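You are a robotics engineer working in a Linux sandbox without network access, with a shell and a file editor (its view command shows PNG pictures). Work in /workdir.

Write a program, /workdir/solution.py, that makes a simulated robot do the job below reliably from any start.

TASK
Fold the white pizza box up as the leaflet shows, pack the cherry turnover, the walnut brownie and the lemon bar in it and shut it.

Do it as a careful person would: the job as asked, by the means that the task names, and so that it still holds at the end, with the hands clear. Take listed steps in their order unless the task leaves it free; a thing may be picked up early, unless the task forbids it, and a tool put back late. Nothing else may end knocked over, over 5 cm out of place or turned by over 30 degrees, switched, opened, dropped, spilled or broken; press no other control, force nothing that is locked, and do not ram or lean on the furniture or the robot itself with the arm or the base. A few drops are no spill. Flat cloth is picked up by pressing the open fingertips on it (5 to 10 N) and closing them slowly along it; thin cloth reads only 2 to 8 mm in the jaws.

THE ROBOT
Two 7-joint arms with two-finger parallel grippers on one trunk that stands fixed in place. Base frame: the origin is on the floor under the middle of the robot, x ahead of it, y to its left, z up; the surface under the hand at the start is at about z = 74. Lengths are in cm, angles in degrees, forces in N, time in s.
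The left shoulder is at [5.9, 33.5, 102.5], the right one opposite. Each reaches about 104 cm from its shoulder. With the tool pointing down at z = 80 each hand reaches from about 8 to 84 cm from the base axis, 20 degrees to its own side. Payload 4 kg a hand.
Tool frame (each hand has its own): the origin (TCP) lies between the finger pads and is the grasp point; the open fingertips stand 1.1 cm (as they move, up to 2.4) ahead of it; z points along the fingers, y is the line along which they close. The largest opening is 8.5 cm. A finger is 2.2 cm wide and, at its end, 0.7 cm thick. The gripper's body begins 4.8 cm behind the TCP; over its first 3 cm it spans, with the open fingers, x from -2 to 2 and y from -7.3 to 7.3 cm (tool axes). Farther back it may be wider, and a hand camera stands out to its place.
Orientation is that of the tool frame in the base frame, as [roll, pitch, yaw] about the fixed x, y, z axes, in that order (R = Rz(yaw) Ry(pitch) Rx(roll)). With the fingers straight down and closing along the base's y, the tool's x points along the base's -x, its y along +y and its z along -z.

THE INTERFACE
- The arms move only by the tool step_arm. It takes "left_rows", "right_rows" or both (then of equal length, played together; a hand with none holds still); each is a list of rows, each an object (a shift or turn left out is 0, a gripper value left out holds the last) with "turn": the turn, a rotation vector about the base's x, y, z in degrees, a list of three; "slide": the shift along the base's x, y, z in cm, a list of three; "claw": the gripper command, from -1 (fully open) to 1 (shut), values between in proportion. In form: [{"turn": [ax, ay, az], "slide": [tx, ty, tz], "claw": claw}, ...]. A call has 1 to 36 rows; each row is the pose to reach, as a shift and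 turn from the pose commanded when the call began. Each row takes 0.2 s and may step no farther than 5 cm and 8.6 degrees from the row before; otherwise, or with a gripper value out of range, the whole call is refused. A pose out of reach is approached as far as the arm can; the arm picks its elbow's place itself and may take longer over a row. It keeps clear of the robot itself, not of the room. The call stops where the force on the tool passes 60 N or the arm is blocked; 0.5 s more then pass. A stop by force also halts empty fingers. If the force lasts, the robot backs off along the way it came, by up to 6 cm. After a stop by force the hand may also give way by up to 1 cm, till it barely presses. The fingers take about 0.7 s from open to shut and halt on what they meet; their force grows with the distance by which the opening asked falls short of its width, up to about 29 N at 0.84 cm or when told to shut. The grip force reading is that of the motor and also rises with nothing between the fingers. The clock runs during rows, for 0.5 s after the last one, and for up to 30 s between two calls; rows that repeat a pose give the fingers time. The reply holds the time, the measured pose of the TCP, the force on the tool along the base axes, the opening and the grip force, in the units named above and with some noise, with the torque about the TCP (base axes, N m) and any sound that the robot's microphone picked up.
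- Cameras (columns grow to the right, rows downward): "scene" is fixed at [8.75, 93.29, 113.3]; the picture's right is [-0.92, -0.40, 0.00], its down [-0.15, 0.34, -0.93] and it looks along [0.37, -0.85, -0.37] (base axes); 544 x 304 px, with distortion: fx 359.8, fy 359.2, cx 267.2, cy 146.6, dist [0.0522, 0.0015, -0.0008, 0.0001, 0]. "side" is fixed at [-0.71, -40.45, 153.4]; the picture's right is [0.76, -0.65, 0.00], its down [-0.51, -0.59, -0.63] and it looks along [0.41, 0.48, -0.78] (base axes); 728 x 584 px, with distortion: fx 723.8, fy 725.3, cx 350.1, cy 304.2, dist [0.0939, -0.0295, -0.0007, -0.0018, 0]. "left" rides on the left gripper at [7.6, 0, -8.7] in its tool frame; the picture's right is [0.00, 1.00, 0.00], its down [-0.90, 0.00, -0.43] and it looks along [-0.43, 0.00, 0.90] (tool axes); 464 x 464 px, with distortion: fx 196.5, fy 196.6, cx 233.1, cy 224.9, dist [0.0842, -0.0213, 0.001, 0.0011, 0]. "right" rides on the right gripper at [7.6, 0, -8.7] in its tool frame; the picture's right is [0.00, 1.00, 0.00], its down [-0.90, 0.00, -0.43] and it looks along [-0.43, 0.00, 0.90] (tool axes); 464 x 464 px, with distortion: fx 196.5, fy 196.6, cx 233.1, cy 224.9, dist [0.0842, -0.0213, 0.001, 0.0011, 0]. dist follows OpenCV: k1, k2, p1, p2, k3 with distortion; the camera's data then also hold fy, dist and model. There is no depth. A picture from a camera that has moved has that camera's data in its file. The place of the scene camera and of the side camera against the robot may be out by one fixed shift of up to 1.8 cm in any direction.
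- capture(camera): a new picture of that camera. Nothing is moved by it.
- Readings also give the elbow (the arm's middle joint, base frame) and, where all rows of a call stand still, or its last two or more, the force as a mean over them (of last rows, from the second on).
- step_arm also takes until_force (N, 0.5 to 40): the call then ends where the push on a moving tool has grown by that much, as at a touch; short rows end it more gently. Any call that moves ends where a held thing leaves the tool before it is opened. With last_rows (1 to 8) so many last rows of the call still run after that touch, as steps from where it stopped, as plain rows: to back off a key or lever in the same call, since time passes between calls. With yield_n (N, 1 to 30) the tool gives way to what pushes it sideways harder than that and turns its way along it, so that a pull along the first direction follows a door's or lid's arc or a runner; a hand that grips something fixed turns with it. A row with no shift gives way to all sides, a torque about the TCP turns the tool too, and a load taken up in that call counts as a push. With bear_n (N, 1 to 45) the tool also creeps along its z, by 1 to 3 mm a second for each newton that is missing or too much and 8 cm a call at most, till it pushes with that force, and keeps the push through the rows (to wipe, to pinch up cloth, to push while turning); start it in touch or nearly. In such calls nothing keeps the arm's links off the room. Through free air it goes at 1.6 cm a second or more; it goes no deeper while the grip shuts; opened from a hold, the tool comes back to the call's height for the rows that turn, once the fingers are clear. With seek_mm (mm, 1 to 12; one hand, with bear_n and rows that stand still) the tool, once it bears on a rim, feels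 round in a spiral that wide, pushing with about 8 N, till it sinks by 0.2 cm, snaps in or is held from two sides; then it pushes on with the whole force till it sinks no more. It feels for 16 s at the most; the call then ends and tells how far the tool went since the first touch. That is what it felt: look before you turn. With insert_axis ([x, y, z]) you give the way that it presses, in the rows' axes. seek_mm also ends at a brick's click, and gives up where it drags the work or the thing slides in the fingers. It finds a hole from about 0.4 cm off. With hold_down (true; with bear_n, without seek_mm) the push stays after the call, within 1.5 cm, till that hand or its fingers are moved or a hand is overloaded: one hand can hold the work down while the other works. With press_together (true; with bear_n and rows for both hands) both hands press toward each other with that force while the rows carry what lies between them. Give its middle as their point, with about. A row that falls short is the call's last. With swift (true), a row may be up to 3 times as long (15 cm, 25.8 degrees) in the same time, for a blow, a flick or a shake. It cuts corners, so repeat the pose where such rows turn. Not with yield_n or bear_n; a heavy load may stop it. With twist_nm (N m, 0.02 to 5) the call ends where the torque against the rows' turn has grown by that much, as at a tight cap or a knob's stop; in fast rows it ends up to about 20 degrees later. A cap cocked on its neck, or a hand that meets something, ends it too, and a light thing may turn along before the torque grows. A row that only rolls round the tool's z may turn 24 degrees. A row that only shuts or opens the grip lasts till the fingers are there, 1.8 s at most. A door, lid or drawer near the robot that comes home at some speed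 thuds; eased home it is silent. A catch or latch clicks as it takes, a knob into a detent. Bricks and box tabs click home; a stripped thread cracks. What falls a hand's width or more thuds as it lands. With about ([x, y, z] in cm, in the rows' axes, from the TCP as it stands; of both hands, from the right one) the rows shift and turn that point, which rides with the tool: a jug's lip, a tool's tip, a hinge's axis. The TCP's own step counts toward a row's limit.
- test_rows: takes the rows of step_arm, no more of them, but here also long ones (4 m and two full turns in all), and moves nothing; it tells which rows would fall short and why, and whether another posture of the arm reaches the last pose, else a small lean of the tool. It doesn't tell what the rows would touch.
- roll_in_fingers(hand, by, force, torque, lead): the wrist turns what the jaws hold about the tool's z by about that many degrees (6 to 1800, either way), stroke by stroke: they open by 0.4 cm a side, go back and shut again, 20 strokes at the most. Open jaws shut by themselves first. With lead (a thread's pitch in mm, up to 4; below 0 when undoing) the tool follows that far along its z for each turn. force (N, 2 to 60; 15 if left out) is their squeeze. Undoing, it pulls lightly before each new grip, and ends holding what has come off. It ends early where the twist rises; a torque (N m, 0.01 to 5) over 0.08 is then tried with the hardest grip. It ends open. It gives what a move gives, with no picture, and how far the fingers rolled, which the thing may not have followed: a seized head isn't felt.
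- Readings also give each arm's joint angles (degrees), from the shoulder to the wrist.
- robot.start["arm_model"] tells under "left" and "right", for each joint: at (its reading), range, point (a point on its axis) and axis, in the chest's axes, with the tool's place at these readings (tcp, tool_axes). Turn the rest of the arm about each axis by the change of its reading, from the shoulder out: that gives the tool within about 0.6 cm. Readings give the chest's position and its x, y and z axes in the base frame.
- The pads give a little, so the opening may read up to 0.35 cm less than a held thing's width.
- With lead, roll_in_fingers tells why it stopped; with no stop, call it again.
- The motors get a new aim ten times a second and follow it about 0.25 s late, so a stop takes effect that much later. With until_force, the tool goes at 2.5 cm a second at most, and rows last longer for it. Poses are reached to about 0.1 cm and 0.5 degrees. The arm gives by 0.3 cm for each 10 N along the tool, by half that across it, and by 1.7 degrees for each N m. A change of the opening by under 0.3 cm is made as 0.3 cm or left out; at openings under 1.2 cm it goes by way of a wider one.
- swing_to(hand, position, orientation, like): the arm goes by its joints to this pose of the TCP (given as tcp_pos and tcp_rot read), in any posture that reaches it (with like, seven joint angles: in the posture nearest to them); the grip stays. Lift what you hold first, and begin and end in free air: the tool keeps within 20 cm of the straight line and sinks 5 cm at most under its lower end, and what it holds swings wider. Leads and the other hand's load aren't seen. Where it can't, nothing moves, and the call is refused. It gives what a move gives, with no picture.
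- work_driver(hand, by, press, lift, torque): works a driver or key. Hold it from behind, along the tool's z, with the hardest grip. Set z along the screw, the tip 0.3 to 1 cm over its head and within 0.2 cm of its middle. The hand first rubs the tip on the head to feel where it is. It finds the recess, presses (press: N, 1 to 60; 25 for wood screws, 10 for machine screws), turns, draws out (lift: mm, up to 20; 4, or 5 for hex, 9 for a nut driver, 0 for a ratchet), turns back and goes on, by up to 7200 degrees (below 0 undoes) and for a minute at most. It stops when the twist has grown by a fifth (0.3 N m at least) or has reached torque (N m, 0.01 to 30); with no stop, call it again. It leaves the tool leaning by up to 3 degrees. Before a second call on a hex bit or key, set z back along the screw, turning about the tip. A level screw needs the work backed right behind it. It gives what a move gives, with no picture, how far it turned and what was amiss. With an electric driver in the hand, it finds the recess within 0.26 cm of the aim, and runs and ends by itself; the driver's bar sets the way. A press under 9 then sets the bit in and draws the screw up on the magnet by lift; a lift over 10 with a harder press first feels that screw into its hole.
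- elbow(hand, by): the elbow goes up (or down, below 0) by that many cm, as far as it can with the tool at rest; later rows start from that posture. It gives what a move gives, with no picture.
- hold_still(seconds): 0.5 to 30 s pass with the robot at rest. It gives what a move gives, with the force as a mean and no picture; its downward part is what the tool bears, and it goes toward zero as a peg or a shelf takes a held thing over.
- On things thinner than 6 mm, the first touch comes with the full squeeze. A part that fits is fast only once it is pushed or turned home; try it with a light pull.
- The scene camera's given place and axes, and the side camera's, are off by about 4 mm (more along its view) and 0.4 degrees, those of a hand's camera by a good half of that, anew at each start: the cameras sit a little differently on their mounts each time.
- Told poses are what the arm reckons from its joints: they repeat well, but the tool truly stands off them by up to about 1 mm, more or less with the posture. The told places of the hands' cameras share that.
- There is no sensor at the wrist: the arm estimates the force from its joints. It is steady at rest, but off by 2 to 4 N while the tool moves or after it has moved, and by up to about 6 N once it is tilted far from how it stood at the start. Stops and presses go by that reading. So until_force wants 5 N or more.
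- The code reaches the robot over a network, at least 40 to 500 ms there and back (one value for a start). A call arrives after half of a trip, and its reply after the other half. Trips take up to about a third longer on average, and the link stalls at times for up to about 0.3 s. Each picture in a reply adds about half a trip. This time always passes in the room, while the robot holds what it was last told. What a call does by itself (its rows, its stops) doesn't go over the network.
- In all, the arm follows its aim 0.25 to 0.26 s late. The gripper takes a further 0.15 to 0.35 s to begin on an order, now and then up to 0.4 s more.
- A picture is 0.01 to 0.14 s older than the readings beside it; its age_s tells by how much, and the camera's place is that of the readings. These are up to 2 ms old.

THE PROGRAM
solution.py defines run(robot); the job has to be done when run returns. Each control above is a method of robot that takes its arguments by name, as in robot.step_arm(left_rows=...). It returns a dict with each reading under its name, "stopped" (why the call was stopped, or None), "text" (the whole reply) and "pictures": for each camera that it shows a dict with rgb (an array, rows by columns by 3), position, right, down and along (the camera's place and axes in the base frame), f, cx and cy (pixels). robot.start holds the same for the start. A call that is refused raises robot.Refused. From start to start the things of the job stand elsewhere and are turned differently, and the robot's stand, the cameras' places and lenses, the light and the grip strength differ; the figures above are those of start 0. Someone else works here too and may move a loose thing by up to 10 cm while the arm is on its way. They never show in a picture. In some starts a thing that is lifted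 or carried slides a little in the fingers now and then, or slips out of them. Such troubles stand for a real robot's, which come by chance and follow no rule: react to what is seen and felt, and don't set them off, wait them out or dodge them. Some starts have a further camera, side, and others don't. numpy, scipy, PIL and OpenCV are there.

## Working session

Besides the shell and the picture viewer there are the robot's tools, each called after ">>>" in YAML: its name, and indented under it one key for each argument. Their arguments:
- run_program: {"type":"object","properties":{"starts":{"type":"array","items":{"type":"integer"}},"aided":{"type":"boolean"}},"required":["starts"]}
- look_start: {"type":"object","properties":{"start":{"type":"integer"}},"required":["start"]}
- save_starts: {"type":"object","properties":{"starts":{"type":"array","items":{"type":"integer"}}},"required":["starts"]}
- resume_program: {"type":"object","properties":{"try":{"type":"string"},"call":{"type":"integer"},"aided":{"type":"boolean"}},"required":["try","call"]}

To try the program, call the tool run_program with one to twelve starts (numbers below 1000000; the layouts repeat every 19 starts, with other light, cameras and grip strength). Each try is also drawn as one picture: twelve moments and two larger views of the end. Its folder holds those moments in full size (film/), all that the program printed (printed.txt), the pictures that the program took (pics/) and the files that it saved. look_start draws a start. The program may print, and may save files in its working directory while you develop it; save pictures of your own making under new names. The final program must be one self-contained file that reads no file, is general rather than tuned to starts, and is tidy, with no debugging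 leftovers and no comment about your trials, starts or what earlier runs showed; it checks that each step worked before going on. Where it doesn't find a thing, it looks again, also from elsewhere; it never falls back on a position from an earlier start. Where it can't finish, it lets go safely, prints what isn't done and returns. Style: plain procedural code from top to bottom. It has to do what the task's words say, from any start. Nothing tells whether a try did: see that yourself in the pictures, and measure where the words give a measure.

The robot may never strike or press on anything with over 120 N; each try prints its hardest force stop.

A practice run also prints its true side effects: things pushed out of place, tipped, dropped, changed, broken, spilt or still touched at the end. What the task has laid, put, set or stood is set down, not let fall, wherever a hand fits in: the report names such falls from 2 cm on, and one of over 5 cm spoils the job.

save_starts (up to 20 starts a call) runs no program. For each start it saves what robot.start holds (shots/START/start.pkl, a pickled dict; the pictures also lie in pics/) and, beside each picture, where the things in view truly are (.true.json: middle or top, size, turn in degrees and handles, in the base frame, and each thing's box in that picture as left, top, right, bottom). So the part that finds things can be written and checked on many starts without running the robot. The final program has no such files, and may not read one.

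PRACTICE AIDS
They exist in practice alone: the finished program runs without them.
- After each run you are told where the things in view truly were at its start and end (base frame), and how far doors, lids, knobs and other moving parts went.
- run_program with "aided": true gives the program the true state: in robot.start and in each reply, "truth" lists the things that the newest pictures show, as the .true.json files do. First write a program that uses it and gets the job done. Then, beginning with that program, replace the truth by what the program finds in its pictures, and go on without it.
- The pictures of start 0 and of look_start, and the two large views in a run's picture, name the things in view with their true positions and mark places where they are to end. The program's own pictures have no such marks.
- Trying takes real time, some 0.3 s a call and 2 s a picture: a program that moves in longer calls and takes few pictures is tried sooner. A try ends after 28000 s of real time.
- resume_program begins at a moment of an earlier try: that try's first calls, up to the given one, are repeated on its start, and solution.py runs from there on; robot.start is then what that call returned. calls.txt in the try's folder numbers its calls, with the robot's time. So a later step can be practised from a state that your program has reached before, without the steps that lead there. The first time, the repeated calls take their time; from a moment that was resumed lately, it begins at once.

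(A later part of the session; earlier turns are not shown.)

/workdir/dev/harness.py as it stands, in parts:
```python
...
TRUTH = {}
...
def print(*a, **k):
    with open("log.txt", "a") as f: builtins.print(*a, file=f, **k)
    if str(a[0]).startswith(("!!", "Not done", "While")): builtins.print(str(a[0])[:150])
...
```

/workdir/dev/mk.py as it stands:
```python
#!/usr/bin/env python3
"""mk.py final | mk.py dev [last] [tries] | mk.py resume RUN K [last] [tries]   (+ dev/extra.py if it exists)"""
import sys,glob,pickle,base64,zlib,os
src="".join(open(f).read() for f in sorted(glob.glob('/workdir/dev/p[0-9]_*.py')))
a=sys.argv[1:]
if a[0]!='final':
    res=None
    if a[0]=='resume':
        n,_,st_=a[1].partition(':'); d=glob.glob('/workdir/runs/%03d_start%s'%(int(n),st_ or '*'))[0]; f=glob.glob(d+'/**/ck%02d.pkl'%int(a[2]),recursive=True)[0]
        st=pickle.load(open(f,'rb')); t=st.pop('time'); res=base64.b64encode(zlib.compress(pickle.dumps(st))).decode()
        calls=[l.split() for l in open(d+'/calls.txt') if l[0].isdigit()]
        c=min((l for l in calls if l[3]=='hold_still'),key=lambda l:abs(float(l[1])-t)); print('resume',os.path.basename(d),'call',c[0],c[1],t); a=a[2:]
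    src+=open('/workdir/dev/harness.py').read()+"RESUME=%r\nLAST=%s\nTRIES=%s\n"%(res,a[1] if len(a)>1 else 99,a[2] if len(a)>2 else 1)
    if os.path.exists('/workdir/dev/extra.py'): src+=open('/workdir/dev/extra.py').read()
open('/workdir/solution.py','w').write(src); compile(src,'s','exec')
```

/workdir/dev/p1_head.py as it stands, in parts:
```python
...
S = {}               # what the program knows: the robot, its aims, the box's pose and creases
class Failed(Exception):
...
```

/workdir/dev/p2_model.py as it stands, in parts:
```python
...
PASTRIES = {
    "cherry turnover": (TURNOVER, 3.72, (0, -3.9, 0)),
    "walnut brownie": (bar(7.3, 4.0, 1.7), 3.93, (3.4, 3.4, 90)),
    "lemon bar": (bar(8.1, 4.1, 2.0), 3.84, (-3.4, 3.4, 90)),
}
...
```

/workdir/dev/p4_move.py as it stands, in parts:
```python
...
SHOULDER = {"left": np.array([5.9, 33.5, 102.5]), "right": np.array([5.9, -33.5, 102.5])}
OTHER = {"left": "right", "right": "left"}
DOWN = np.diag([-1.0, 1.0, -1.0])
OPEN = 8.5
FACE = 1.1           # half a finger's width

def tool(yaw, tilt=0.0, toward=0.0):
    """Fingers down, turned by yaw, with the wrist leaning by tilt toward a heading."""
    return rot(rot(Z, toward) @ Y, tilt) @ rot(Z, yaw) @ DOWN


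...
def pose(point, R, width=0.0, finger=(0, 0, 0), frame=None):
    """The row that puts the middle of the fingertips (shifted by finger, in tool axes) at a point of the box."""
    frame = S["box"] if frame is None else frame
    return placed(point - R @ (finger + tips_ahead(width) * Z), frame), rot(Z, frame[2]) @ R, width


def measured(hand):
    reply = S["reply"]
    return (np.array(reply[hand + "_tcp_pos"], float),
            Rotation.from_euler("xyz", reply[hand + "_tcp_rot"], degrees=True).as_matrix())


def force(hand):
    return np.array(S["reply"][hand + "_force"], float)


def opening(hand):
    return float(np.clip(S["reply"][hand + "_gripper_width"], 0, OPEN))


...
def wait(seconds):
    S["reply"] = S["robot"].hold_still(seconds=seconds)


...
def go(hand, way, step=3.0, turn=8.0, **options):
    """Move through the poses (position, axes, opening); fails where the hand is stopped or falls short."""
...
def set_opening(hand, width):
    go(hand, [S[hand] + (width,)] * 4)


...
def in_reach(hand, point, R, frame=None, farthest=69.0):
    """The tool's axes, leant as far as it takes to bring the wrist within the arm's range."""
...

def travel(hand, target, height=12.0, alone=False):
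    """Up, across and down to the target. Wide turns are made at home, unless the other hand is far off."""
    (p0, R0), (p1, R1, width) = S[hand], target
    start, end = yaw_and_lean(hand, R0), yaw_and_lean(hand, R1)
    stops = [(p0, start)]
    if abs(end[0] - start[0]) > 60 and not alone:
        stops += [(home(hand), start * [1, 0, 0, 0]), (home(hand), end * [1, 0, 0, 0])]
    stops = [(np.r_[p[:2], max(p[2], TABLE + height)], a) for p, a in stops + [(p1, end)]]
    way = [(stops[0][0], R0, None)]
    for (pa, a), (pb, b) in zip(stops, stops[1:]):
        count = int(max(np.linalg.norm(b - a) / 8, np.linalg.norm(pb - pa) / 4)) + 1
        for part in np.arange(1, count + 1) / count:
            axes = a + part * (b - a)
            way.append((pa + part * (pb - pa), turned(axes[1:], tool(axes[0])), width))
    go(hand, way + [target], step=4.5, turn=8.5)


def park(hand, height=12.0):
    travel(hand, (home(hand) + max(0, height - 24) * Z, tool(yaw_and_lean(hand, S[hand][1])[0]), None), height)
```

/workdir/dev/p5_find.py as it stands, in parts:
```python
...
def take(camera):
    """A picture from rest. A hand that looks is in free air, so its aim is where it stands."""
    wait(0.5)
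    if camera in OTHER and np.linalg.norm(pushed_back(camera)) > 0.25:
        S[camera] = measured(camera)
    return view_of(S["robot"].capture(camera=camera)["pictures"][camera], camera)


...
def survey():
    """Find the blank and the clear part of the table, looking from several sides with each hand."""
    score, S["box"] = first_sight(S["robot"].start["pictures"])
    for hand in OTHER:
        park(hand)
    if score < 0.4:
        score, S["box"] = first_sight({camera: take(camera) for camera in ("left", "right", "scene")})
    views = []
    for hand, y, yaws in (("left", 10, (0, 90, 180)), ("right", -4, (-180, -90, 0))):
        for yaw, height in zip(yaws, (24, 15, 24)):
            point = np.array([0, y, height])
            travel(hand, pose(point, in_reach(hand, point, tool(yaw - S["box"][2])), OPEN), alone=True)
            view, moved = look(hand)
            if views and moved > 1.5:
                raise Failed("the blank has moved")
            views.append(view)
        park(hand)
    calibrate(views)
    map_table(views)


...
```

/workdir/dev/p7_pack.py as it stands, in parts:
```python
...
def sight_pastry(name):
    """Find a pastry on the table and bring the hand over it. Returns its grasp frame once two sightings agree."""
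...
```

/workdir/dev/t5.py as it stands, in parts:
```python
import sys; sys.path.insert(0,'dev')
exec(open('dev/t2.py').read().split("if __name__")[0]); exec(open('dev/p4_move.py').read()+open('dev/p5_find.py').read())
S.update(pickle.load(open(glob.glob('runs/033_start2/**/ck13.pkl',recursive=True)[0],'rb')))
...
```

```bash
cd /workdir; ls shots; python3 -c "
import pickle,glob,os
for n in sorted(int(x) for x in os.listdir('shots')):
    s=pickle.load(open('shots/%d/start.pkl'%n,'rb'))
    print(n,s['left_tcp_pos'],s['left_tcp_rot'],s['left_joint angles'],'|',s['right_tcp_pos'],s['right_joint angles'], s['chest position'])
"
```

```text
0
1
10
11
12
13
14
15
16
17
18
2
3
4
5
6
7
8
9
0 [50.48, 20.16, 101.71] [180.0, 0.1, 180.0] [-7.8, 27.0, -37.3, 82.7, 16.5, 75.8, 149.4] | [49.31, -22.89, 100.06] [-22.6, 31.4, -57.2, 88.0, 27.0, 75.4, 142.3] [0.0, 0.01, 102.47]
1 [51.0, 18.8, 104.18] [-180.0, 0.0, -179.9] [-6.1, 27.5, -38.4, 77.4, 16.9, 80.8, 148.1] | [54.07, -31.74, 100.04] [-33.2, 39.3, -63.8, 80.7, 35.1, 81.2, 149.5] [-0.01, -0.0, 102.5]
2 [47.31, 26.64, 107.65] [179.9, 0.0, 179.9] [-26.4, 21.8, -51.7, 82.4, 17.1, 84.0, 155.1] | [51.14, -18.42, 100.18] [-11.3, 32.5, -48.9, 82.1, 24.6, 76.4, 141.1] [-0.01, 0.0, 102.48]
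3 [49.61, 22.21, 106.53] [-179.9, 0.1, -179.9] [-0.7, 20.7, -21.4, 79.0, 7.4, 81.6, 159.5] | [49.72, -22.12, 106.61] [-22.9, 31.4, -63.8, 77.8, 27.9, 87.3, 141.5] [0.01, 0.01, 102.47]
4 [53.26, 10.69, 99.14] [-180.0, 0.0, -179.9] [9.0, 34.7, -29.3, 73.0, 16.6, 76.5, 142.2] | [47.05, -27.06, 106.05] [-37.7, 33.8, -78.9, 85.2, 33.2, 87.9, 139.9] [0.01, 0.01, 102.49]
5 [47.6, 26.1, 107.55] [-180.0, 0.0, -180.0] [-13.7, 18.1, -32.3, 82.3, 9.6, 82.4, 161.5] | [51.76, -16.53, 102.73] [-6.6, 32.1, -45.8, 76.1, 22.7, 81.1, 141.6] [0.01, -0.02, 102.49]
6 [42.04, 18.69, 106.58] [180.0, 0.0, -179.9] [-7.6, 14.2, -37.4, 89.6, 8.7, 79.1, 149.4] | [46.2, -28.62, 102.2] [-42.2, 39.1, -85.0, 92.4, 39.1, 84.9, 134.5] [-0.01, 0.0, 102.49]
7 [50.51, 19.98, 104.78] [180.0, 0.1, 180.0] [-15.9, 30.8, -54.7, 77.9, 24.9, 83.7, 142.4] | [52.04, -15.47, 98.2] [-3.8, 34.1, -42.0, 80.6, 22.9, 74.1, 140.5] [0.0, -0.0, 102.48]
8 [49.49, 22.49, 99.66] [-180.0, 0.0, 180.0] [-27.1, 39.6, -72.6, 87.7, 38.1, 80.7, 132.1] | [43.12, -15.94, 107.58] [-7.3, 18.5, -44.3, 84.3, 12.8, 82.5, 142.9] [-0.0, -0.0, 102.47]
9 [52.76, 12.98, 98.71] [-180.0, 0.0, -179.9] [5.8, 33.0, -29.8, 76.8, 16.3, 74.4, 144.0] | [46.67, -27.92, 108.12] [-39.2, 31.1, -77.8, 82.9, 30.4, 89.7, 143.3] [0.01, -0.02, 102.47]
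10 [51.92, 34.99, 107.51] [-179.9, 0.0, -180.0] [29.9, 25.2, 52.4, 77.1, -19.8, 87.0, -159.2] | [52.82, -12.86, 100.3] [1.1, 34.5, -39.6, 74.6, 21.6, 78.2, 140.1] [0.0, -0.03, 102.48]
11 [48.59, 24.35, 107.66] [180.0, 0.0, -179.9] [-20.7, 23.8, -49.5, 79.3, 18.0, 84.9, 152.1] | [43.88, -13.8, 105.6] [1.2, 19.8, -36.2, 84.7, 11.8, 79.4, 142.0] [0.02, 0.01, 102.48]
12 [49.8, 21.84, 101.59] [-179.9, 0.0, -179.9] [-26.1, 39.7, -74.1, 84.4, 38.1, 84.3, 131.8] | [45.04, -9.09, 106.2] [15.5, 22.5, -24.3, 77.5, 9.1, 82.0, 140.7] [-0.01, -0.0, 102.48]
13 [54.54, 29.51, 97.64] [-180.0, 0.0, -180.0] [-27.0, 38.1, -55.2, 82.4, 31.5, 75.9, 149.9] | [51.2, -18.17, 97.91] [-9.7, 33.1, -45.8, 84.4, 24.2, 72.8, 141.2] [-0.0, -0.01, 102.48]
14 [51.47, 17.31, 98.12] [179.9, 0.0, 180.0] [-4.3, 31.5, -38.0, 83.2, 19.8, 72.1, 144.3] | [46.42, -28.22, 107.59] [-40.5, 32.0, -79.7, 84.3, 31.5, 89.4, 142.3] [0.01, -0.01, 102.49]
15 [51.64, 16.96, 99.4] [180.0, 0.0, -180.0] [-7.2, 32.9, -44.7, 81.1, 23.3, 75.4, 141.2] | [50.56, -20.01, 97.24] [-14.4, 33.2, -49.8, 87.6, 26.2, 71.4, 140.8] [-0.01, 0.02, 102.49]
16 [43.76, 14.13, 105.57] [-180.0, 0.0, 180.0] [-3.7, 21.0, -43.4, 84.9, 14.4, 79.9, 139.7] | [46.53, -28.08, 108.15] [-39.8, 31.1, -78.3, 83.1, 30.4, 89.8, 143.3] [0.01, -0.0, 102.48]
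17 [46.99, 27.26, 100.89] [180.0, 0.0, 180.0] [137.3, -49.3, 82.8, 95.5, 48.9, 91.8, 123.9] | [45.34, -7.99, 106.79] [19.6, 22.9, -19.8, 75.0, 7.6, 83.3, 141.1] [0.0, -0.01, 102.48]
18 [50.13, 21.01, 104.66] [-180.0, 0.0, 180.0] [-11.0, 26.0, -41.4, 79.6, 17.1, 80.7, 149.8] | [56.69, -36.63, 97.78] [31.3, 42.6, 68.2, 80.5, -39.3, 82.8, -143.9] [-0.0, -0.0, 102.47]
```

```bash
cd /workdir; python3 - <<'EOF'
import re
p='dev/p4_move.py'; s=open(p).read()
s=s.replace('''OPEN = 8.5
''','''POSTURE = {"left": [-30, 25, -45, 90, 20, 85, 60], "right": [-25, 25, -45, 90, 20, 85, 60]}     # joints mid-range
OPEN = 8.5
''')
s=s.replace('''def travel(hand, target, height=12.0, alone=False):''','''def take_posture(hand):
    """Swing the arm, high over the table, into the posture from which the wrist turns freely either way."""
    side = np.sign(SHOULDER[hand][1])
    for x, y, z in ((40, 38, 110), (44, 30, 112), (36, 44, 106)):
        try:
            S["reply"] = S["robot"].swing_to(hand=hand, position=[x, side * y, z], orientation=[180, 0, -90 * side],
                                             like=POSTURE[hand])
        except S["robot"].Refused:
            continue
        S[hand] = measured(hand)
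        return
    raise Failed("the %s arm cannot swing round" % hand)


def travel(hand, target, height=12.0, alone=False):''')
open(p,'w').write(s)
p='dev/p5_find.py'; s=open(p).read()
s=s.replace('''    for hand in OTHER:
        park(hand)
    if score < 0.4:''','''    for hand in OTHER:
        take_posture(hand)
    for hand in OTHER:
        park(hand)
    if score < 0.4:''')
open(p,'w').write(s)
EOF
cat > dev/extra.py <<'EOF'
def joints(): print("   joints", S["reply"]["left_joint angles"], S["reply"]["right_joint angles"], "t=%d" % S["reply"]["time_s"])
_tp = take_posture
def take_posture(hand):
    joints(); _tp(hand); joints(); print(S["reply"]["text"][:200].replace("\n", " | "))
def readings(n=4):
    v = []
    for _ in range(n):
        wait(0.5); v.append((opening("right"), S["reply"]["right_finger_force"]))
    v = np.array(v); return "%.3f+-%.3f %.2f+-%.2f" % (v[:,0].mean(), v[:,0].std(), v[:,1].mean(), v[:,1].std())
def ramp(width):
    go("right", [S["right"] + (width + d,) for d in (0.7, 0.7, 0.7, 0.7, 0.35, 0.35, 0, 0, 0)])
def griptest():
    joints()
    for w in (4.1, 3.8, 3.5, 3.2):
        ramp(w); print("   empty %.2f" % w, readings())
    for name in PASTRIES:
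        frame = sight_pastry(name); width = PASTRIES[name][1]
        R = in_reach("right", np.zeros(3), tool(0), frame, 72)
        tips = 0.2 + FACE * abs(R[2, 0]) + (width / 2 + 0.7) * abs(R[2, 1])
        p, axes, _ = pose([0, 0, tips], R, width, frame=frame)
        travel("right", (p + 7 * Z, axes, width + 2), 7, alone=True)
        go("right", [(p, axes, width + 2)], step=0.5, until_force=7)
        for k, w in enumerate(width + np.array([0.3, 0.15, 0, -0.15, -0.3, -0.45, -0.6, -0.75])):
            ramp(w); print("   %s %.2f" % (name, w), readings())
            if k == 2:
                for h in (0, 2.8, 6.5):
                    go("right", [(p + h * Z, axes, None)], step=0.5); take("right"); print("    lifted", h, readings(), TRUTH[name]["centre"], force("right"))
                go("right", [(p, axes, None)], step=0.3)
            if S["reply"]["right_finger_force"] > 6: break
        set_opening("right", width + 2)
        go("right", [(p + 9 * Z, axes, None)], step=1.0)
STEPS = [STEPS[0], ("grip", griptest)]
EOF
python3 dev/mk.py dev 99 1
```

```text
(no output)
```

>>> run_program:
  starts: [10,17,18,1]
  aided: true

```text
start 10: the program ran to its end; ended at 369 s after 224 calls; force stops 0; side effects: none; picture: runs/035_start10/film.png
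truly, at the start (base frame, cm): white pizza box middle [48.9, 23.5, 74.1], turned 20.0 degrees; cherry turnover middle [55.4, -8.5, 75.0], turned 44.0 degrees; white pizza box inside top [48.8, 23.7, 74.3], turned 20.0 degrees; walnut brownie middle [39.4, -4.0, 74.9], turned 51.0 degrees; lemon bar middle [67.2, -7.5, 75.0], turned 76.0 degrees; white pizza box inner wall middle [54.7, 7.1, 74.1], turned to 0.0 degrees (shut 90.0, open 0.0); white pizza box right back ear middle [55.7, 38.7, 74.1], turned to 0.0 degrees (shut 90.0, open 0.0); white pizza box back wall middle [44.8, 34.9, 74.1], turned to -0.0 degrees (shut 90.0, open 0.0); white pizza box wall top middle [53.8, 9.6, 74.1], turned to -0.0 degrees (shut 90.0, open 0.0); white pizza box right side middle [59.7, 27.4, 74.1], turned to 0.0 degrees (shut 90.0, open 0.0); white pizza box left front ear middle [42.1, 8.1, 74.1], turned to -0.0 degrees (shut 90.0, open 0.0); white pizza box front wall middle [52.9, 12.2, 74.1], turned to -0.0 degrees (shut 90.0, open 0.0); white pizza box right lid wing middle [50.8, 49.7, 74.1], turned to 0.0 degrees (shut 90.0, open 0.0); white pizza box lid middle [40.9, 45.8, 74.1], turned to 0.0 degrees (shut 90.0, open 0.0); white pizza box left back ear middle [33.9, 31.0, 74.1], turned to 0.0 degrees (shut 90.0, open 0.0); white pizza box left side middle [38.0, 19.7, 74.1], turned to 0.0 degrees (shut 90.0, open 0.0)
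truly, at the end (base frame, cm): white pizza box middle [48.9, 23.5, 74.1], turned 20.0 degrees; cherry turnover middle [55.4, -8.4, 75.0], turned 45.0 degrees; white pizza box inside top [48.8, 23.7, 74.3], turned 20.0 degrees; walnut brownie middle [39.3, -4.1, 74.9], turned 51.0 degrees; lemon bar middle [67.2, -7.4, 75.0], turned 77.0 degrees; white pizza box inner wall middle [54.7, 7.1, 74.1], turned to 0.0 degrees (shut 90.0, open 0.0); white pizza box wall top middle [53.8, 9.6, 74.1], turned to -0.0 degrees (shut 90.0, open 0.0); white pizza box lid flap middle [37.2, 56.3, 74.1], turned to 0.0 degrees (shut 90.0, open 0.0); white pizza box right front ear middle [63.8, 15.9, 74.1], turned to -0.0 degrees (shut 90.0, open 0.0); white pizza box front wall middle [52.9, 12.2, 74.1], turned to -0.0 degrees (shut 90.0, open 0.0); box leaflet middle [85.6, 13.8, 87.3], turned -91.0 degrees; white pizza box right lid wing middle [50.8, 49.7, 74.1], turned to 0.0 degrees (shut 90.0, open 0.0); white pizza box lid middle [40.9, 45.8, 74.1], turned to 0.0 degrees (shut 90.0, open 0.0); white pizza box left front ear middle [42.1, 8.1, 74.1], turned to -0.0 degrees (shut 90.0, open 0.0); white pizza box left lid wing middle [30.8, 42.6, 74.1], turned to 0.0 degrees (shut 90.0, open 0.0); white pizza box right side middle [59.7, 27.4, 74.1], turned to 0.0 degrees (shut 90.0, open 0.0)
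truly, parts that move: white pizza box inner wall turns from 90 (shut) to 0 (open) degrees: 0 at the start, 0 to 0 on the way, 0 at the end; white pizza box right back ear turns from 90 (shut) to 0 (open) degrees: 0 at the start, 0 to 0 on the way, 0 at the end; white pizza box back wall turns from 90 (shut) to 0 (open) degrees: -0 at the start, -0 to -0 on the way, -0 at the end; white pizza box wall top turns from 90 (shut) to 0 (open) degrees: -0 at the start, -0 to -0 on the way, -0 at the end; white pizza box right side turns from 90 (shut) to 0 (open) degrees: 0 at the start, 0 to 0 on the way, 0 at the end; white pizza box left front ear turns from 90 (shut) to 0 (open) degrees: -0 at the start, -0 to -0 on the way, -0 at the end; white pizza box front wall turns from 90 (shut) to 0 (open) degrees: -0 at the start, -0 to -0 on the way, -0 at the end; white pizza box right lid wing turns from 90 (shut) to 0 (open) degrees: 0 at the start, 0 to 0 on the way, 0 at the end

start 17: the program ran to its end; ended at 376 s after 232 calls; force stops 0; side effects: sale brownie broken; picture: runs/035_start17/film.png
truly, at the start (base frame, cm): white pizza box middle [44.7, 24.3, 74.1], turned 16.0 degrees; cherry turnover middle [40.6, -6.7, 75.0], turned 170.0 degrees; white pizza box inside top [44.6, 24.5, 74.3], turned 16.0 degrees; walnut brownie middle [53.3, -17.8, 74.9], turned -118.0 degrees; lemon bar middle [65.7, -7.3, 75.0], turned 7.0 degrees; white pizza box right side middle [55.8, 27.4, 74.1], turned to 0.0 degrees (shut 90.0, open 0.0); white pizza box back wall middle [41.5, 36.0, 74.1], turned to -0.0 degrees (shut 90.0, open 0.0); white pizza box right back ear middle [52.6, 39.0, 74.1], turned to 0.0 degrees (shut 90.0, open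 0.0); white pizza box front wall middle [47.9, 12.7, 74.1], turned to -0.0 degrees (shut 90.0, open 0.0); white pizza box left side middle [33.5, 21.2, 74.1], turned to 0.0 degrees (shut 90.0, open 0.0); white pizza box right front ear middle [59.1, 15.6, 74.1], turned to -0.0 degrees (shut 90.0, open 0.0); white pizza box wall top middle [48.7, 10.1, 74.1], turned to -0.0 degrees (shut 90.0, open 0.0); white pizza box left back ear middle [30.3, 32.8, 74.1], turned to 0.0 degrees (shut 90.0, open 0.0); white pizza box inner wall middle [49.4, 7.5, 74.1], turned to 0.0 degrees (shut 90.0, open 0.0); white pizza box left front ear middle [36.8, 9.4, 74.1], turned to -0.0 degrees (shut 90.0, open 0.0); white pizza box lid middle [38.4, 47.1, 74.1], turned to 0.0 degrees (shut 90.0, open 0.0)
truly, at the end (base frame, cm): white pizza box middle [44.7, 24.3, 74.1], turned 16.0 degrees; cherry turnover middle [40.7, -6.8, 75.0], turned 170.0 degrees; white pizza box inside top [44.6, 24.5, 74.3], turned 16.0 degrees; walnut brownie middle [53.4, -17.6, 74.9], turned -118.0 degrees; lemon bar middle [65.7, -7.3, 75.0], turned 7.0 degrees; white pizza box inner wall middle [49.4, 7.5, 74.1], turned to 0.0 degrees (shut 90.0, open 0.0); white pizza box lid flap middle [35.4, 57.8, 74.1], turned to 0.0 degrees (shut 90.0, open 0.0); white pizza box right front ear middle [59.1, 15.6, 74.1], turned to -0.0 degrees (shut 90.0, open 0.0); white pizza box wall top middle [48.7, 10.1, 74.1], turned to -0.0 degrees (shut 90.0, open 0.0); white pizza box right lid wing middle [48.5, 50.2, 74.1], turned to 0.0 degrees (shut 90.0, open 0.0); white pizza box front wall middle [47.9, 12.7, 74.1], turned to -0.0 degrees (shut 90.0, open 0.0); white pizza box lid middle [38.4, 47.1, 74.1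], turned to 0.0 degrees (shut 90.0, open 0.0); white pizza box left lid wing middle [28.1, 44.6, 74.1], turned to 0.0 degrees (shut 90.0, open 0.0); white pizza box left front ear middle [36.8, 9.4, 74.1], turned to -0.0 degrees (shut 90.0, open 0.0); white pizza box right back ear middle [52.6, 39.0, 74.1], turned to 0.0 degrees (shut 90.0, open 0.0); white pizza box back wall middle [41.5, 36.0, 74.1], turned to -0.0 degrees (shut 90.0, open 0.0)
truly, parts that move: white pizza box right side turns from 90 (shut) to 0 (open) degrees: 0 at the start, 0 to 0 on the way, 0 at the end; white pizza box back wall turns from 90 (shut) to 0 (open) degrees: -0 at the start, -0 to -0 on the way, -0 at the end; white pizza box right back ear turns from 90 (shut) to 0 (open) degrees: 0 at the start, 0 to 0 on the way, 0 at the end; white pizza box front wall turns from 90 (shut) to 0 (open) degrees: -0 at the start, -0 to -0 on the way, -0 at the end; white pizza box left side turns from 90 (shut) to 0 (open) degrees: 0 at the start, 0 to 0 on the way, 0 at the end; white pizza box right front ear turns from 90 (shut) to 0 (open) degrees: -0 at the start, -0 to -0 on the way, -0 at the end; white pizza box wall top turns from 90 (shut) to 0 (open) degrees: -0 at the start, -0 to -0 on the way, -0 at the end; white pizza box left back ear turns from 90 (shut) to 0 (open) degrees: 0 at the start, 0 to 0 on the way, 0 at the end

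start 18: the program ran to its end; ended at 182 s after 112 calls; force stops 0; side effects: sale brownie is still touched; picture: runs/035_start18/film.png
truly, at the start (base frame, cm): white pizza box middle [52.6, 15.0, 74.1], turned -24.0 degrees; cherry turnover middle [44.0, -24.8, 75.0], turned 26.0 degrees; white pizza box inside top [52.7, 15.1, 74.3], turned -24.0 degrees; walnut brownie middle [41.4, -12.0, 74.9], turned -164.0 degrees; lemon bar middle [53.2, -16.8, 75.0], turned 4.0 degrees; white pizza box left side middle [42.1, 19.7, 74.1], turned to 0.0 degrees (shut 90.0, open 0.0); white pizza box back wall middle [57.5, 26.0, 74.1], turned to -0.0 degrees (shut 90.0, open 0.0); white pizza box left back ear middle [47.0, 30.7, 74.1], turned to 0.0 degrees (shut 90.0, open 0.0); white pizza box right side middle [63.2, 10.3, 74.1], turned to 0.0 degrees (shut 90.0, open 0.0); white pizza box front wall middle [47.7, 3.9, 74.1], turned to -0.0 degrees (shut 90.0, open 0.0); white pizza box right back ear middle [68.1, 21.3, 74.1], turned to 0.0 degrees (shut 90.0, open 0.0); white pizza box left front ear middle [37.1, 8.5, 74.1], turned to -0.0 degrees (shut 90.0, open 0.0); white pizza box lid middle [62.2, 36.6, 74.1], turned to 0.0 degrees (shut 90.0, open 0.0); white pizza box wall top middle [46.6, 1.4, 74.1], turned to -0.0 degrees (shut 90.0, open 0.0); white pizza box left lid wing middle [52.7, 41.2, 74.1], turned to 0.0 degrees (shut 90.0, open 0.0); white pizza box inner wall middle [45.5, -1.0, 74.1], turned to 0.0 degrees (shut 90.0, open 0.0)
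truly, at the end (base frame, cm): white pizza box middle [52.6, 15.0, 74.1], turned -24.0 degrees; cherry turnover middle [44.0, -24.8, 75.0], turned 26.0 degrees; white pizza box inside top [52.7, 15.1, 74.3], turned -24.0 degrees; walnut brownie middle [43.7, -16.6, 74.9], turned -159.0 degrees; lemon bar middle [53.2, -16.8, 75.0], turned 4.0 degrees; white pizza box inner wall middle [45.5, -1.0, 74.1], turned to 0.0 degrees (shut 90.0, open 0.0); white pizza box wall top middle [46.6, 1.4, 74.1], turned to -0.0 degrees (shut 90.0, open 0.0); white pizza box front wall middle [47.7, 3.9, 74.1], turned to -0.0 degrees (shut 90.0, open 0.0); white pizza box right front ear middle [58.2, -0.9, 74.1], turned to -0.0 degrees (shut 90.0, open 0.0); white pizza box left front ear middle [37.1, 8.5, 74.1], turned to -0.0 degrees (shut 90.0, open 0.0); white pizza box right side middle [63.2, 10.3, 74.1], turned to 0.0 degrees (shut 90.0, open 0.0); white pizza box left side middle [42.1, 19.7, 74.1], turned to 0.0 degrees (shut 90.0, open 0.0); white pizza box left lid wing middle [52.7, 41.2, 74.1], turned to 0.0 degrees (shut 90.0, open 0.0); white pizza box lid flap middle [66.8, 46.7, 74.1], turned to 0.0 degrees (shut 90.0, open 0.0); white pizza box left back ear middle [47.0, 30.7, 74.1], turned to 0.0 degrees (shut 90.0, open 0.0); white pizza box lid middle [62.2, 36.6, 74.1], turned to 0.0 degrees (shut 90.0, open 0.0)
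truly, parts that move: white pizza box left side turns from 90 (shut) to 0 (open) degrees: 0 at the start, 0 to 0 on the way, 0 at the end; white pizza box back wall turns from 90 (shut) to 0 (open) degrees: -0 at the start, -0 to -0 on the way, -0 at the end; white pizza box left back ear turns from 90 (shut) to 0 (open) degrees: 0 at the start, 0 to 0 on the way, 0 at the end; white pizza box right side turns from 90 (shut) to 0 (open) degrees: 0 at the start, 0 to 0 on the way, 0 at the end; white pizza box front wall turns from 90 (shut) to 0 (open) degrees: -0 at the start, -0 to -0 on the way, -0 at the end; white pizza box right back ear turns from 90 (shut) to 0 (open) degrees: 0 at the start, 0 to 0 on the way, 0 at the end; white pizza box left front ear turns from 90 (shut) to 0 (open) degrees: -0 at the start, -0 to -0 on the way, -0 at the end; white pizza box lid turns from 90 (shut) to 0 (open) degrees: 0 at the start, 0 to 0 on the way, 0 at the end
!! While grip: the right hand could not go on (stopped in row 14 (right hand): the force on the tool changed by as much as was asked). t=181
Not done

start 1: the program ran to its end; ended at 363 s after 236 calls; force stops 0; side effects: sale brownie broken; picture: runs/035_start1/film.png
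truly, at the start (base frame, cm): white pizza box middle [34.6, 7.1, 74.1], turned 7.0 degrees; cherry turnover middle [38.0, -21.1, 75.0], turned 106.0 degrees; white pizza box inside top [34.6, 7.3, 74.3], turned 7.0 degrees; walnut brownie middle [61.3, -6.0, 74.9], turned 180.0 degrees; lemon bar middle [48.1, -19.4, 75.0], turned -24.0 degrees; box leaflet middle [67.7, 21.9, 87.3], turned -87.0 degrees; white pizza box right back ear middle [44.7, 20.4, 74.1], turned to 0.0 degrees (shut 90.0, open 0.0); white pizza box right side middle [46.1, 8.5, 74.1], turned to 0.0 degrees (shut 90.0, open 0.0); white pizza box right lid wing middle [42.3, 32.2, 74.1], turned to 0.0 degrees (shut 90.0, open 0.0); white pizza box back wall middle [33.2, 19.1, 74.1], turned to -0.0 degrees (shut 90.0, open 0.0); white pizza box lid middle [31.8, 30.6, 74.1], turned to 0.0 degrees (shut 90.0, open 0.0); white pizza box right front ear middle [47.5, -3.7, 74.1], turned to -0.0 degrees (shut 90.0, open 0.0); white pizza box inner wall middle [36.7, -10.3, 74.1], turned to 0.0 degrees (shut 90.0, open 0.0); white pizza box wall top middle [36.4, -7.6, 74.1], turned to -0.0 degrees (shut 90.0, open 0.0); white pizza box front wall middle [36.0, -4.9, 74.1], turned to -0.0 degrees (shut 90.0, open 0.0); white pizza box left back ear middle [21.7, 17.7, 74.1], turned to 0.0 degrees (shut 90.0, open 0.0)
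truly, at the end (base frame, cm): white pizza box middle [34.6, 7.1, 74.1], turned 7.0 degrees; cherry turnover middle [38.1, -21.1, 75.0], turned 106.0 degrees; white pizza box inside top [34.6, 7.3, 74.3], turned 7.0 degrees; walnut brownie middle [54.5, -9.5, 74.9], turned -178.0 degrees; lemon bar middle [48.1, -19.4, 75.0], turned -25.0 degrees; white pizza box inner wall middle [36.7, -10.3, 74.1], turned to 0.0 degrees (shut 90.0, open 0.0); white pizza box right front ear middle [47.5, -3.7, 74.1], turned to -0.0 degrees (shut 90.0, open 0.0); white pizza box wall top middle [36.4, -7.6, 74.1], turned to -0.0 degrees (shut 90.0, open 0.0); white pizza box front wall middle [36.0, -4.9, 74.1], turned to -0.0 degrees (shut 90.0, open 0.0); white pizza box lid flap middle [30.5, 41.6, 74.1], turned to 0.0 degrees (shut 90.0, open 0.0); white pizza box left front ear middle [24.6, -6.4, 74.1], turned to -0.0 degrees (shut 90.0, open 0.0); white pizza box right side middle [46.1, 8.5, 74.1], turned to 0.0 degrees (shut 90.0, open 0.0); white pizza box right lid wing middle [42.3, 32.2, 74.1], turned to 0.0 degrees (shut 90.0, open 0.0); white pizza box lid middle [31.8, 30.6, 74.1], turned to 0.0 degrees (shut 90.0, open 0.0); white pizza box left side middle [23.1, 5.8, 74.1], turned to 0.0 degrees (shut 90.0, open 0.0); white pizza box left lid wing middle [21.3, 29.7, 74.1], turned to 0.0 degrees (shut 90.0, open 0.0)
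truly, parts that move: white pizza box right back ear turns from 90 (shut) to 0 (open) degrees: 0 at the start, 0 to 0 on the way, 0 at the end; white pizza box right side turns from 90 (shut) to 0 (open) degrees: 0 at the start, 0 to 0 on the way, 0 at the end; white pizza box right lid wing turns from 90 (shut) to 0 (open) degrees: 0 at the start, 0 to 0 on the way, 0 at the end; white pizza box back wall turns from 90 (shut) to 0 (open) degrees: -0 at the start, -0 to -0 on the way, -0 at the end; white pizza box lid turns from 90 (shut) to 0 (open) degrees: 0 at the start, 0 to 0 on the way, 0 at the end; white pizza box right front ear turns from 90 (shut) to 0 (open) degrees: -0 at the start, -0 to -0 on the way, -0 at the end; white pizza box inner wall turns from 90 (shut) to 0 (open) degrees: 0 at the start, 0 to 0 on the way, 0 at the end; white pizza box wall top turns from 90 (shut) to 0 (open) degrees: -0 at the start, -0 to -0 on the way, -0 at the end
```

```bash
cd /workdir; for s in 10 17 18 1; do echo "#### $s"; grep -v "^   look\|calibrated\|hand out of" runs/035_start$s/log.txt | cut -c1-170; done
```

```text
#### 10
== 0 finding the blank t=1.1
   joints [29.9, 25.2, 52.4, 77.1, -19.8, 87.0, -159.2] [1.1, 34.5, -39.6, 74.6, 21.6, 78.2, 140.1] t=1
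   joints [-55.1, 8.3, -53.5, 91.1, 6.7, 83.7, 91.1] [1.1, 34.6, -39.6, 74.5, 21.6, 78.2, 140.1] t=15
time_s: 15.1 | left_tcp_pos: [39.98, 38.01, 110.0] | left_tcp_rot: [-179.7, -0.1, -89.9] | left_force: [0.5, 0.2, -0.7] | left_wrist_torque: [-0.02, 0.04, 0.32] | left_gr
   joints [-55.1, 8.3, -53.5, 91.1, 6.7, 83.7, 91.1] [1.1, 34.6, -39.6, 74.5, 21.6, 78.2, 140.1] t=15
   joints [-55.1, 8.4, -53.5, 91.1, 6.7, 83.7, 91.1] [-55.7, 9.0, -54.9, 90.7, 7.4, 84.2, 90.4] t=18
time_s: 18.4 | left_tcp_pos: [39.99, 38.01, 110.0] | left_tcp_rot: [-179.7, -0.1, -89.9] | left_force: [0.3, -0.5, -1.6] | left_wrist_torque: [0.03, 0.02, 0.31] | left_gr
== 1 grip t=60.2
   joints [-49.5, 25.6, -11.7, 86.6, 5.2, 68.6, 37.0] [-24.9, 30.4, -71.6, 101.8, 30.7, 70.7, 124.8] t=60
   empty 4.10 4.090+-0.000 0.03+-0.04
   empty 3.80 3.800+-0.000 0.05+-0.05
   empty 3.50 3.470+-0.000 0.03+-0.04
   empty 3.20 3.200+-0.000 0.05+-0.05
   see cherry turnover [55.38 -8.32 45.06] true ([55.4, -8.5, 75.0], 44.0, 0) ['34/1.00']
   see cherry turnover [55.43 -8.47 44.95] true ([55.4, -8.5, 75.0], 44.0, 0) ['33/0.97']
   cherry turnover 4.02 4.030+-0.000 0.10+-0.00
   cherry turnover 3.87 3.830+-0.000 0.35+-0.21
   cherry turnover 3.72 3.800+-0.000 3.20+-0.31
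    lifted 0 3.800+-0.000 3.17+-0.08 [55.4, -8.5, 75.0] [ 0.  -0.3  0.4]
    lifted 2.8 3.800+-0.000 2.88+-0.16 [55.4, -8.4, 77.8] [-1.4 -0.4 -2. ]
    lifted 6.5 3.800+-0.000 3.22+-0.18 [55.4, -8.5, 81.5] [ 0.  -0.4 -2.1]
   cherry turnover 3.57 3.760+-0.000 7.07+-0.18
   see walnut brownie [39.29 -3.97 51.24] true ([39.4, -4.0, 74.9], 51.0, 0) ['40/1.00']
   see walnut brownie [39.36 -4.01 51.15] true ([39.4, -4.0, 74.9], 51.0, 0) ['40/1.00']
   walnut brownie 4.23 4.190+-0.000 0.40+-0.31
   walnut brownie 4.08 4.090+-0.000 0.78+-0.54
   walnut brownie 3.93 3.960+-0.000 1.15+-0.23
    lifted 0 3.960+-0.000 0.82+-0.30 [39.3, -4.0, 74.9] [ 0.4 -0.8  0.3]
    lifted 2.8 3.960+-0.000 0.95+-0.15 [39.3, -4.0, 77.7] [ 0.  -1.3 -2.1]
    lifted 6.5 3.960+-0.000 0.68+-0.22 [39.3, -4.0, 81.4] [-0.3  0.5 -2. ]
   walnut brownie 3.78 3.830+-0.000 1.80+-0.21
   walnut brownie 3.63 3.530+-0.000 5.28+-0.26
   walnut brownie 3.48 3.440+-0.000 5.75+-0.17
   walnut brownie 3.33 3.400+-0.000 6.20+-0.21
   walnut brownie 3.18 3.280+-0.000 6.72+-0.24
   see lemon bar [67.18 -7.21 76.55] true ([67.2, -7.5, 75.0], 76.0, 0) ['44/1.00']
   see lemon bar [67.16 -7.56 77.03] true ([67.2, -7.5, 75.0], 76.0, 0) ['44/1.00']
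   lemon bar 4.14 4.120+-0.000 0.08+-0.04
   lemon bar 3.99 4.000+-0.000 0.38+-0.11
   lemon bar 3.84 3.960+-0.000 4.75+-0.09
    lifted 0 3.960+-0.000 4.62+-0.11 [67.1, -7.5, 75.0] [ 0.1 -1.5 -0.6]
    lifted 2.8 3.960+-0.000 4.72+-0.33 [67.1, -7.5, 77.8] [-0.2 -1.2 -2.1]
    lifted 6.5 3.960+-0.000 4.43+-0.15 [67.1, -7.5, 81.5] [-0.2 -0.1 -1.2]
   lemon bar 3.69 3.920+-0.000 7.83+-0.16
   peek t=369 [48.9, 23.5, 74.1] 20.0  []
#### 17
== 0 finding the blank t=1.1
   joints [137.3, -49.4, 82.8, 95.5, 48.9, 91.8, 123.9] [19.6, 22.9, -19.8, 75.0, 7.6, 83.3, 141.1] t=1
   joints [-54.9, 8.7, -53.9, 90.9, 7.2, 84.0, 90.6] [19.7, 22.9, -19.8, 75.0, 7.6, 83.3, 141.1] t=11
time_s: 11.2 | left_tcp_pos: [40.02, 37.99, 110.02] | left_tcp_rot: [180.0, 0.2, -90.1] | left_force: [-1.0, -1.6, 0.2] | left_wrist_torque: [0.04, -0.16, -0.13] | left_g
   joints [-54.9, 8.7, -53.9, 90.9, 7.2, 84.0, 90.6] [19.7, 22.9, -19.8, 75.0, 7.6, 83.3, 141.1] t=11
   joints [-54.9, 8.7, -53.9, 90.8, 7.3, 84.0, 90.6] [-55.6, 8.8, -54.7, 90.9, 7.2, 84.1, 90.3] t=15
time_s: 15.4 | left_tcp_pos: [40.03, 37.98, 110.02] | left_tcp_rot: [180.0, 0.2, -90.1] | left_force: [-0.8, -1.8, -0.1] | left_wrist_torque: [0.11, -0.17, -0.11] | left_
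== 1 grip t=58.5
   joints [-50.4, 25.5, -12.9, 86.9, 5.9, 68.2, 36.3] [-25.5, 31.1, -72.7, 101.8, 31.4, 71.0, 124.2] t=58
   empty 4.10 4.110+-0.000 0.05+-0.05
   empty 3.80 3.810+-0.000 0.10+-0.07
   empty 3.50 3.480+-0.000 0.05+-0.05
   empty 3.20 3.230+-0.000 0.03+-0.04
   see cherry turnover [ 40.66  -6.77 169.95] true ([40.6, -6.7, 75.0], 170.0, 0) ['34/1.00']
   see cherry turnover [ 40.67  -6.75 170.2 ] true ([40.6, -6.7, 75.0], 170.0, 0) ['33/0.97']
   cherry turnover 4.02 4.000+-0.000 0.08+-0.04
   cherry turnover 3.87 3.870+-0.000 0.05+-0.09
   cherry turnover 3.72 3.850+-0.000 1.25+-0.21
    lifted 0 3.850+-0.000 0.80+-0.30 [40.6, -6.8, 75.0] [ 0.  -0.4 -0.6]
    lifted 2.8 3.850+-0.000 0.60+-0.07 [40.7, -6.8, 77.8] [-0.1 -1.9 -1.3]
    lifted 6.5 3.850+-0.000 1.18+-0.25 [40.7, -6.8, 81.5] [ 0.4 -0.7 -1.3]
   cherry turnover 3.57 3.810+-0.000 5.48+-0.15
   cherry turnover 3.42 3.760+-0.000 10.43+-0.27
   see walnut brownie [ 53.46 -17.86  62.65] true ([53.3, -17.8, 74.9], -118.0, 0) ['40/1.00']
   see walnut brownie [ 53.35 -17.82  62.09] true ([53.3, -17.8, 74.9], -118.0, 0) ['40/1.00']
   walnut brownie 4.23 4.250+-0.000 0.08+-0.04
   walnut brownie 4.08 4.070+-0.000 1.07+-0.23
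   walnut brownie 3.93 3.870+-0.000 1.38+-0.25
    lifted 0 3.870+-0.000 1.40+-0.25 [53.4, -17.8, 74.9] [-0.3 -0.3  1.3]
    lifted 2.8 3.870+-0.000 1.05+-0.09 [53.3, -17.7, 77.7] [-0.7 -0.5 -1.2]
    lifted 6.5 3.870+-0.000 1.10+-0.19 [53.3, -17.8, 81.4] [ 0.1 -1.1 -0.8]
   >> t=236 STOP stopped in row 9 (right hand): the held thing left the tool; the commanded pose is now the measured one L [-0.7, -0.4, -1.6] R [0.7, -0.2, -0.9]
   walnut brownie 3.78 3.810+-0.000 1.03+-0.19
   walnut brownie 3.63 3.670+-0.000 1.30+-0.23
   >> t=252 STOP stopped in row 9 (right hand): the held thing left the tool; the commanded pose is now the measured one L [-0.6, -0.5, -1.6] R [0.2, -1.1, -0.4]
   walnut brownie 3.48 3.560+-0.000 0.85+-0.21
   >> t=261 STOP stopped in row 9 (right hand): the held thing left the tool; the commanded pose is now the measured one L [-0.5, -0.5, -1.6] R [-0.4, -0.7, -0.6]
   walnut brownie 3.33 3.410+-0.000 1.30+-0.21
   walnut brownie 3.18 3.230+-0.000 2.58+-0.19
   see lemon bar [65.87 -7.33  7.27] true ([65.7, -7.3, 75.0], 7.0, 0) ['44/1.00']
   see lemon bar [65.82 -7.37  7.08] true ([65.7, -7.3, 75.0], 7.0, 0) ['44/1.00']
   lemon bar 4.14 4.110+-0.000 0.05+-0.05
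   lemon bar 3.99 4.050+-0.000 0.03+-0.04
   lemon bar 3.84 3.960+-0.000 3.35+-0.05
    lifted 0 3.960+-0.000 3.58+-0.22 [65.7, -7.3, 75.0] [0.3 0.1 0.8]
    lifted 2.8 3.960+-0.000 3.50+-0.25 [65.7, -7.3, 77.7] [-0.4  0.3 -1. ]
    lifted 6.5 3.960+-0.000 3.53+-0.28 [65.7, -7.3, 81.5] [-1.2 -0.7 -0.5]
   lemon bar 3.69 3.920+-0.000 7.75+-0.42
   peek t=375 [44.7, 24.3, 74.1] 16.0  []
#### 18
== 0 finding the blank t=1.1
   joints [-11.1, 26.0, -41.4, 79.6, 17.0, 80.7, 149.8] [31.3, 42.6, 68.2, 80.5, -39.3, 82.8, -143.9] t=1
   joints [-55.3, 8.7, -53.9, 90.9, 6.9, 84.0, 90.9] [31.3, 42.6, 68.2, 80.5, -39.3, 82.8, -143.9] t=5
time_s: 5.6 | left_tcp_pos: [39.99, 38.05, 109.99] | left_tcp_rot: [-179.9, -0.2, -89.9] | left_force: [0.3, 1.0, -0.9] | left_wrist_torque: [0.0, -0.15, 0.12] | left_gri
   joints [-55.3, 8.7, -53.9, 90.9, 6.9, 84.0, 90.9] [31.3, 42.6, 68.2, 80.5, -39.3, 82.8, -143.9] t=5
   joints [-55.2, 8.8, -53.9, 90.8, 6.9, 84.0, 90.9] [-54.3, 8.9, -53.1, 90.6, 6.9, 84.2, 90.9] t=18
time_s: 18.1 | left_tcp_pos: [39.99, 38.01, 110.0] | left_tcp_rot: [180.0, -0.2, -90.0] | left_force: [0.5, 0.8, -0.4] | left_wrist_torque: [-0.02, -0.08, 0.06] | left_gr
== 1 grip t=59.0
   joints [-45.0, 22.6, -9.9, 91.1, 4.1, 67.1, 34.5] [-28.9, 32.2, -76.2, 102.9, 33.0, 71.3, 123.7] t=59
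   empty 4.10 4.110+-0.000 0.08+-0.04
   empty 3.80 3.810+-0.000 0.03+-0.04
   empty 3.50 3.520+-0.000 0.08+-0.08
   empty 3.20 3.190+-0.000 0.05+-0.05
   see cherry turnover [ 43.84 -24.75  26.15] true ([44.0, -24.8, 75.0], 26.0, 0) ['34/1.00']
   see cherry turnover [ 43.96 -24.79  26.97] true ([44.0, -24.8, 75.0], 26.0, 0) ['33/0.97']
   cherry turnover 4.02 4.050+-0.000 0.05+-0.05
   cherry turnover 3.87 3.850+-0.000 0.23+-0.19
   cherry turnover 3.72 3.850+-0.000 2.08+-0.28
    lifted 0 3.850+-0.000 1.77+-0.18 [44.0, -24.8, 75.0] [ 0.3 -0.3  0.7]
    lifted 2.8 3.850+-0.000 1.65+-0.48 [44.0, -24.8, 77.8] [0.7 0.4 0.6]
    lifted 6.5 3.850+-0.000 1.85+-0.17 [44.0, -24.8, 81.5] [ 2.   1.1 -0.8]
   cherry turnover 3.57 3.810+-0.000 5.77+-0.13
   cherry turnover 3.42 3.760+-0.000 8.57+-0.31
   see walnut brownie [ 41.31 -11.84  16.2 ] true ([41.4, -12.0, 74.9], -164.0, 0) ['40/1.00']
   see walnut brownie [ 41.34 -11.81  15.66] true ([41.4, -12.0, 74.9], -164.0, 0) ['39/0.97']
   >> t=181 STOP stopped in row 14 (right hand): the force on the tool changed by as much as was asked; the commanded pose now  L [2.3, -0.4, 1.1] R [-0.1, -0.4, 0.1]
!! While grip: the right hand could not go on (stopped in row 14 (right hand): the force on the tool changed by as much as was asked). t=181 ['griptest', 'go']
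   peek t=181 [52.6, 15.0, 74.1] -24.0  []
Not done
#### 1
== 0 finding the blank t=1.1
   joints [-6.1, 27.5, -38.4, 77.4, 16.9, 80.8, 148.1] [-33.2, 39.3, -63.9, 80.7, 35.1, 81.2, 149.5] t=1
   joints [-56.5, 9.0, -55.7, 90.8, 7.3, 84.0, 90.4] [-33.2, 39.3, -63.9, 80.7, 35.1, 81.2, 149.5] t=5
time_s: 5.5 | left_tcp_pos: [39.99, 37.99, 110.02] | left_tcp_rot: [-179.9, -0.1, -90.0] | left_force: [1.0, -0.6, 1.3] | left_wrist_torque: [0.08, 0.07, -0.04] | left_gr
   joints [-56.5, 9.0, -55.7, 90.8, 7.3, 84.0, 90.4] [-33.2, 39.3, -63.9, 80.7, 35.1, 81.2, 149.5] t=5
   joints [-56.4, 9.1, -55.6, 90.8, 7.4, 84.1, 90.4] [-55.6, 8.7, -54.6, 90.9, 7.3, 84.0, 90.7] t=9
time_s: 9.3 | left_tcp_pos: [40.02, 37.99, 110.0] | left_tcp_rot: [-180.0, -0.1, -90.0] | left_force: [-0.4, -1.3, 0.9] | left_wrist_torque: [0.16, -0.09, -0.06] | left_g
== 1 grip t=50.0
   joints [-33.9, 16.8, -6.4, 99.6, 2.1, 64.1, 26.9] [-43.2, 47.8, -97.6, 105.7, 47.4, 85.3, 116.3] t=50
   empty 4.10 4.130+-0.000 0.05+-0.05
   empty 3.80 3.810+-0.000 0.05+-0.05
   empty 3.50 3.430+-0.000 0.08+-0.08
   empty 3.20 3.160+-0.000 0.05+-0.05
   see cherry turnover [ 38.09 -21.05 106.38] true ([38.0, -21.1, 75.0], 106.0, 0) ['34/1.00']
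   see cherry turnover [ 38.08 -20.99 106.47] true ([38.0, -21.1, 75.0], 106.0, 0) ['33/0.97']
   cherry turnover 4.02 4.000+-0.000 0.08+-0.04
   cherry turnover 3.87 3.890+-0.000 0.05+-0.05
   cherry turnover 3.72 3.810+-0.000 3.45+-0.27
    lifted 0 3.810+-0.000 3.32+-0.18 [38.1, -21.1, 75.0] [-2.2  1.   0.4]
    lifted 2.8 3.810+-0.000 3.30+-0.25 [38.1, -21.1, 77.8] [-1.6  0.2 -2. ]
    lifted 6.5 3.810+-0.000 3.22+-0.04 [38.1, -21.1, 81.5] [-1.1  0.2 -0.2]
   cherry turnover 3.57 3.750+-0.000 6.05+-0.29
   cherry turnover 3.42 3.730+-0.000 13.93+-0.19
   see walnut brownie [61.37 -5.85  0.05] true ([61.3, -6.0, 74.9], 180.0, 0) ['40/1.00']
   see walnut brownie [54.54 -9.42  2.01] true ([54.5, -9.6, 74.9], -178.0, 0) ['40/1.00']
   see walnut brownie [54.53 -9.47  2.1 ] true ([54.5, -9.6, 74.9], -178.0, 0) ['40/1.00']
   walnut brownie 4.23 4.240+-0.000 0.05+-0.05
   walnut brownie 4.08 3.920+-0.000 0.98+-0.35
   walnut brownie 3.93 3.970+-0.000 1.12+-0.26
    lifted 0 3.970+-0.000 0.93+-0.25 [54.5, -9.6, 74.9] [-0.2  0.1  0.9]
    lifted 2.8 3.970+-0.000 0.75+-0.36 [54.5, -9.5, 77.7] [-0.5  2.9 -2.5]
    lifted 6.5 3.970+-0.000 0.88+-0.15 [54.5, -9.6, 81.4] [-0.8 -1.1 -2.7]
   walnut brownie 3.78 3.810+-0.000 2.38+-0.30
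   walnut brownie 3.63 3.590+-0.000 4.15+-0.15
   walnut brownie 3.48 3.480+-0.000 5.50+-0.17
   >> t=249 STOP stopped in row 9 (right hand): the held thing left the tool; the commanded pose is now the measured one L [0.5, -3.7, 2.7] R [-1.4, 1.5, -0.1]
   walnut brownie 3.33 3.320+-0.000 0.80+-0.31
   walnut brownie 3.18 3.160+-0.000 2.08+-0.40
   see lemon bar [ 48.13 -19.37 155.38] true ([48.1, -19.4, 75.0], -24.0, 0) ['44/1.00']
   see lemon bar [ 48.18 -19.4  155.32] true ([48.1, -19.4, 75.0], -24.0, 0) ['44/1.00']
   lemon bar 4.14 4.160+-0.000 0.05+-0.05
   lemon bar 3.99 4.000+-0.000 1.32+-0.36
   >> t=294 STOP stopped in row 9 (right hand): the held thing left the tool; the commanded pose is now the measured one L [0.5, -3.4, 2.6] R [-1.9, -0.6, 0.3]
   >> t=296 STOP stopped in row 1 (right hand): the held thing left the tool; the commanded pose is now the measured one L [0.5, -3.4, 2.6] R [-1.9, -0.6, 0.3]
   >> t=298 STOP stopped in row 1 (right hand): the held thing left the tool; the commanded pose is now the measured one L [0.4, -3.4, 2.6] R [-0.7, 0.8, -0.5]
   lemon bar 3.84 3.970+-0.000 3.45+-0.35
    lifted 0 3.970+-0.000 3.48+-0.13 [48.1, -19.4, 75.0] [-0.6  0.7 -0.6]
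    lifted 2.8 3.970+-0.000 3.45+-0.32 [48.1, -19.4, 77.8] [-1.9  0.4 -0.3]
    lifted 6.5 3.970+-0.000 3.52+-0.19 [48.1, -19.4, 81.5] [-0.9  2.  -0.4]
   lemon bar 3.69 3.920+-0.000 10.10+-0.25
   peek t=362 [34.6, 7.1, 74.1] 7.0  []
```

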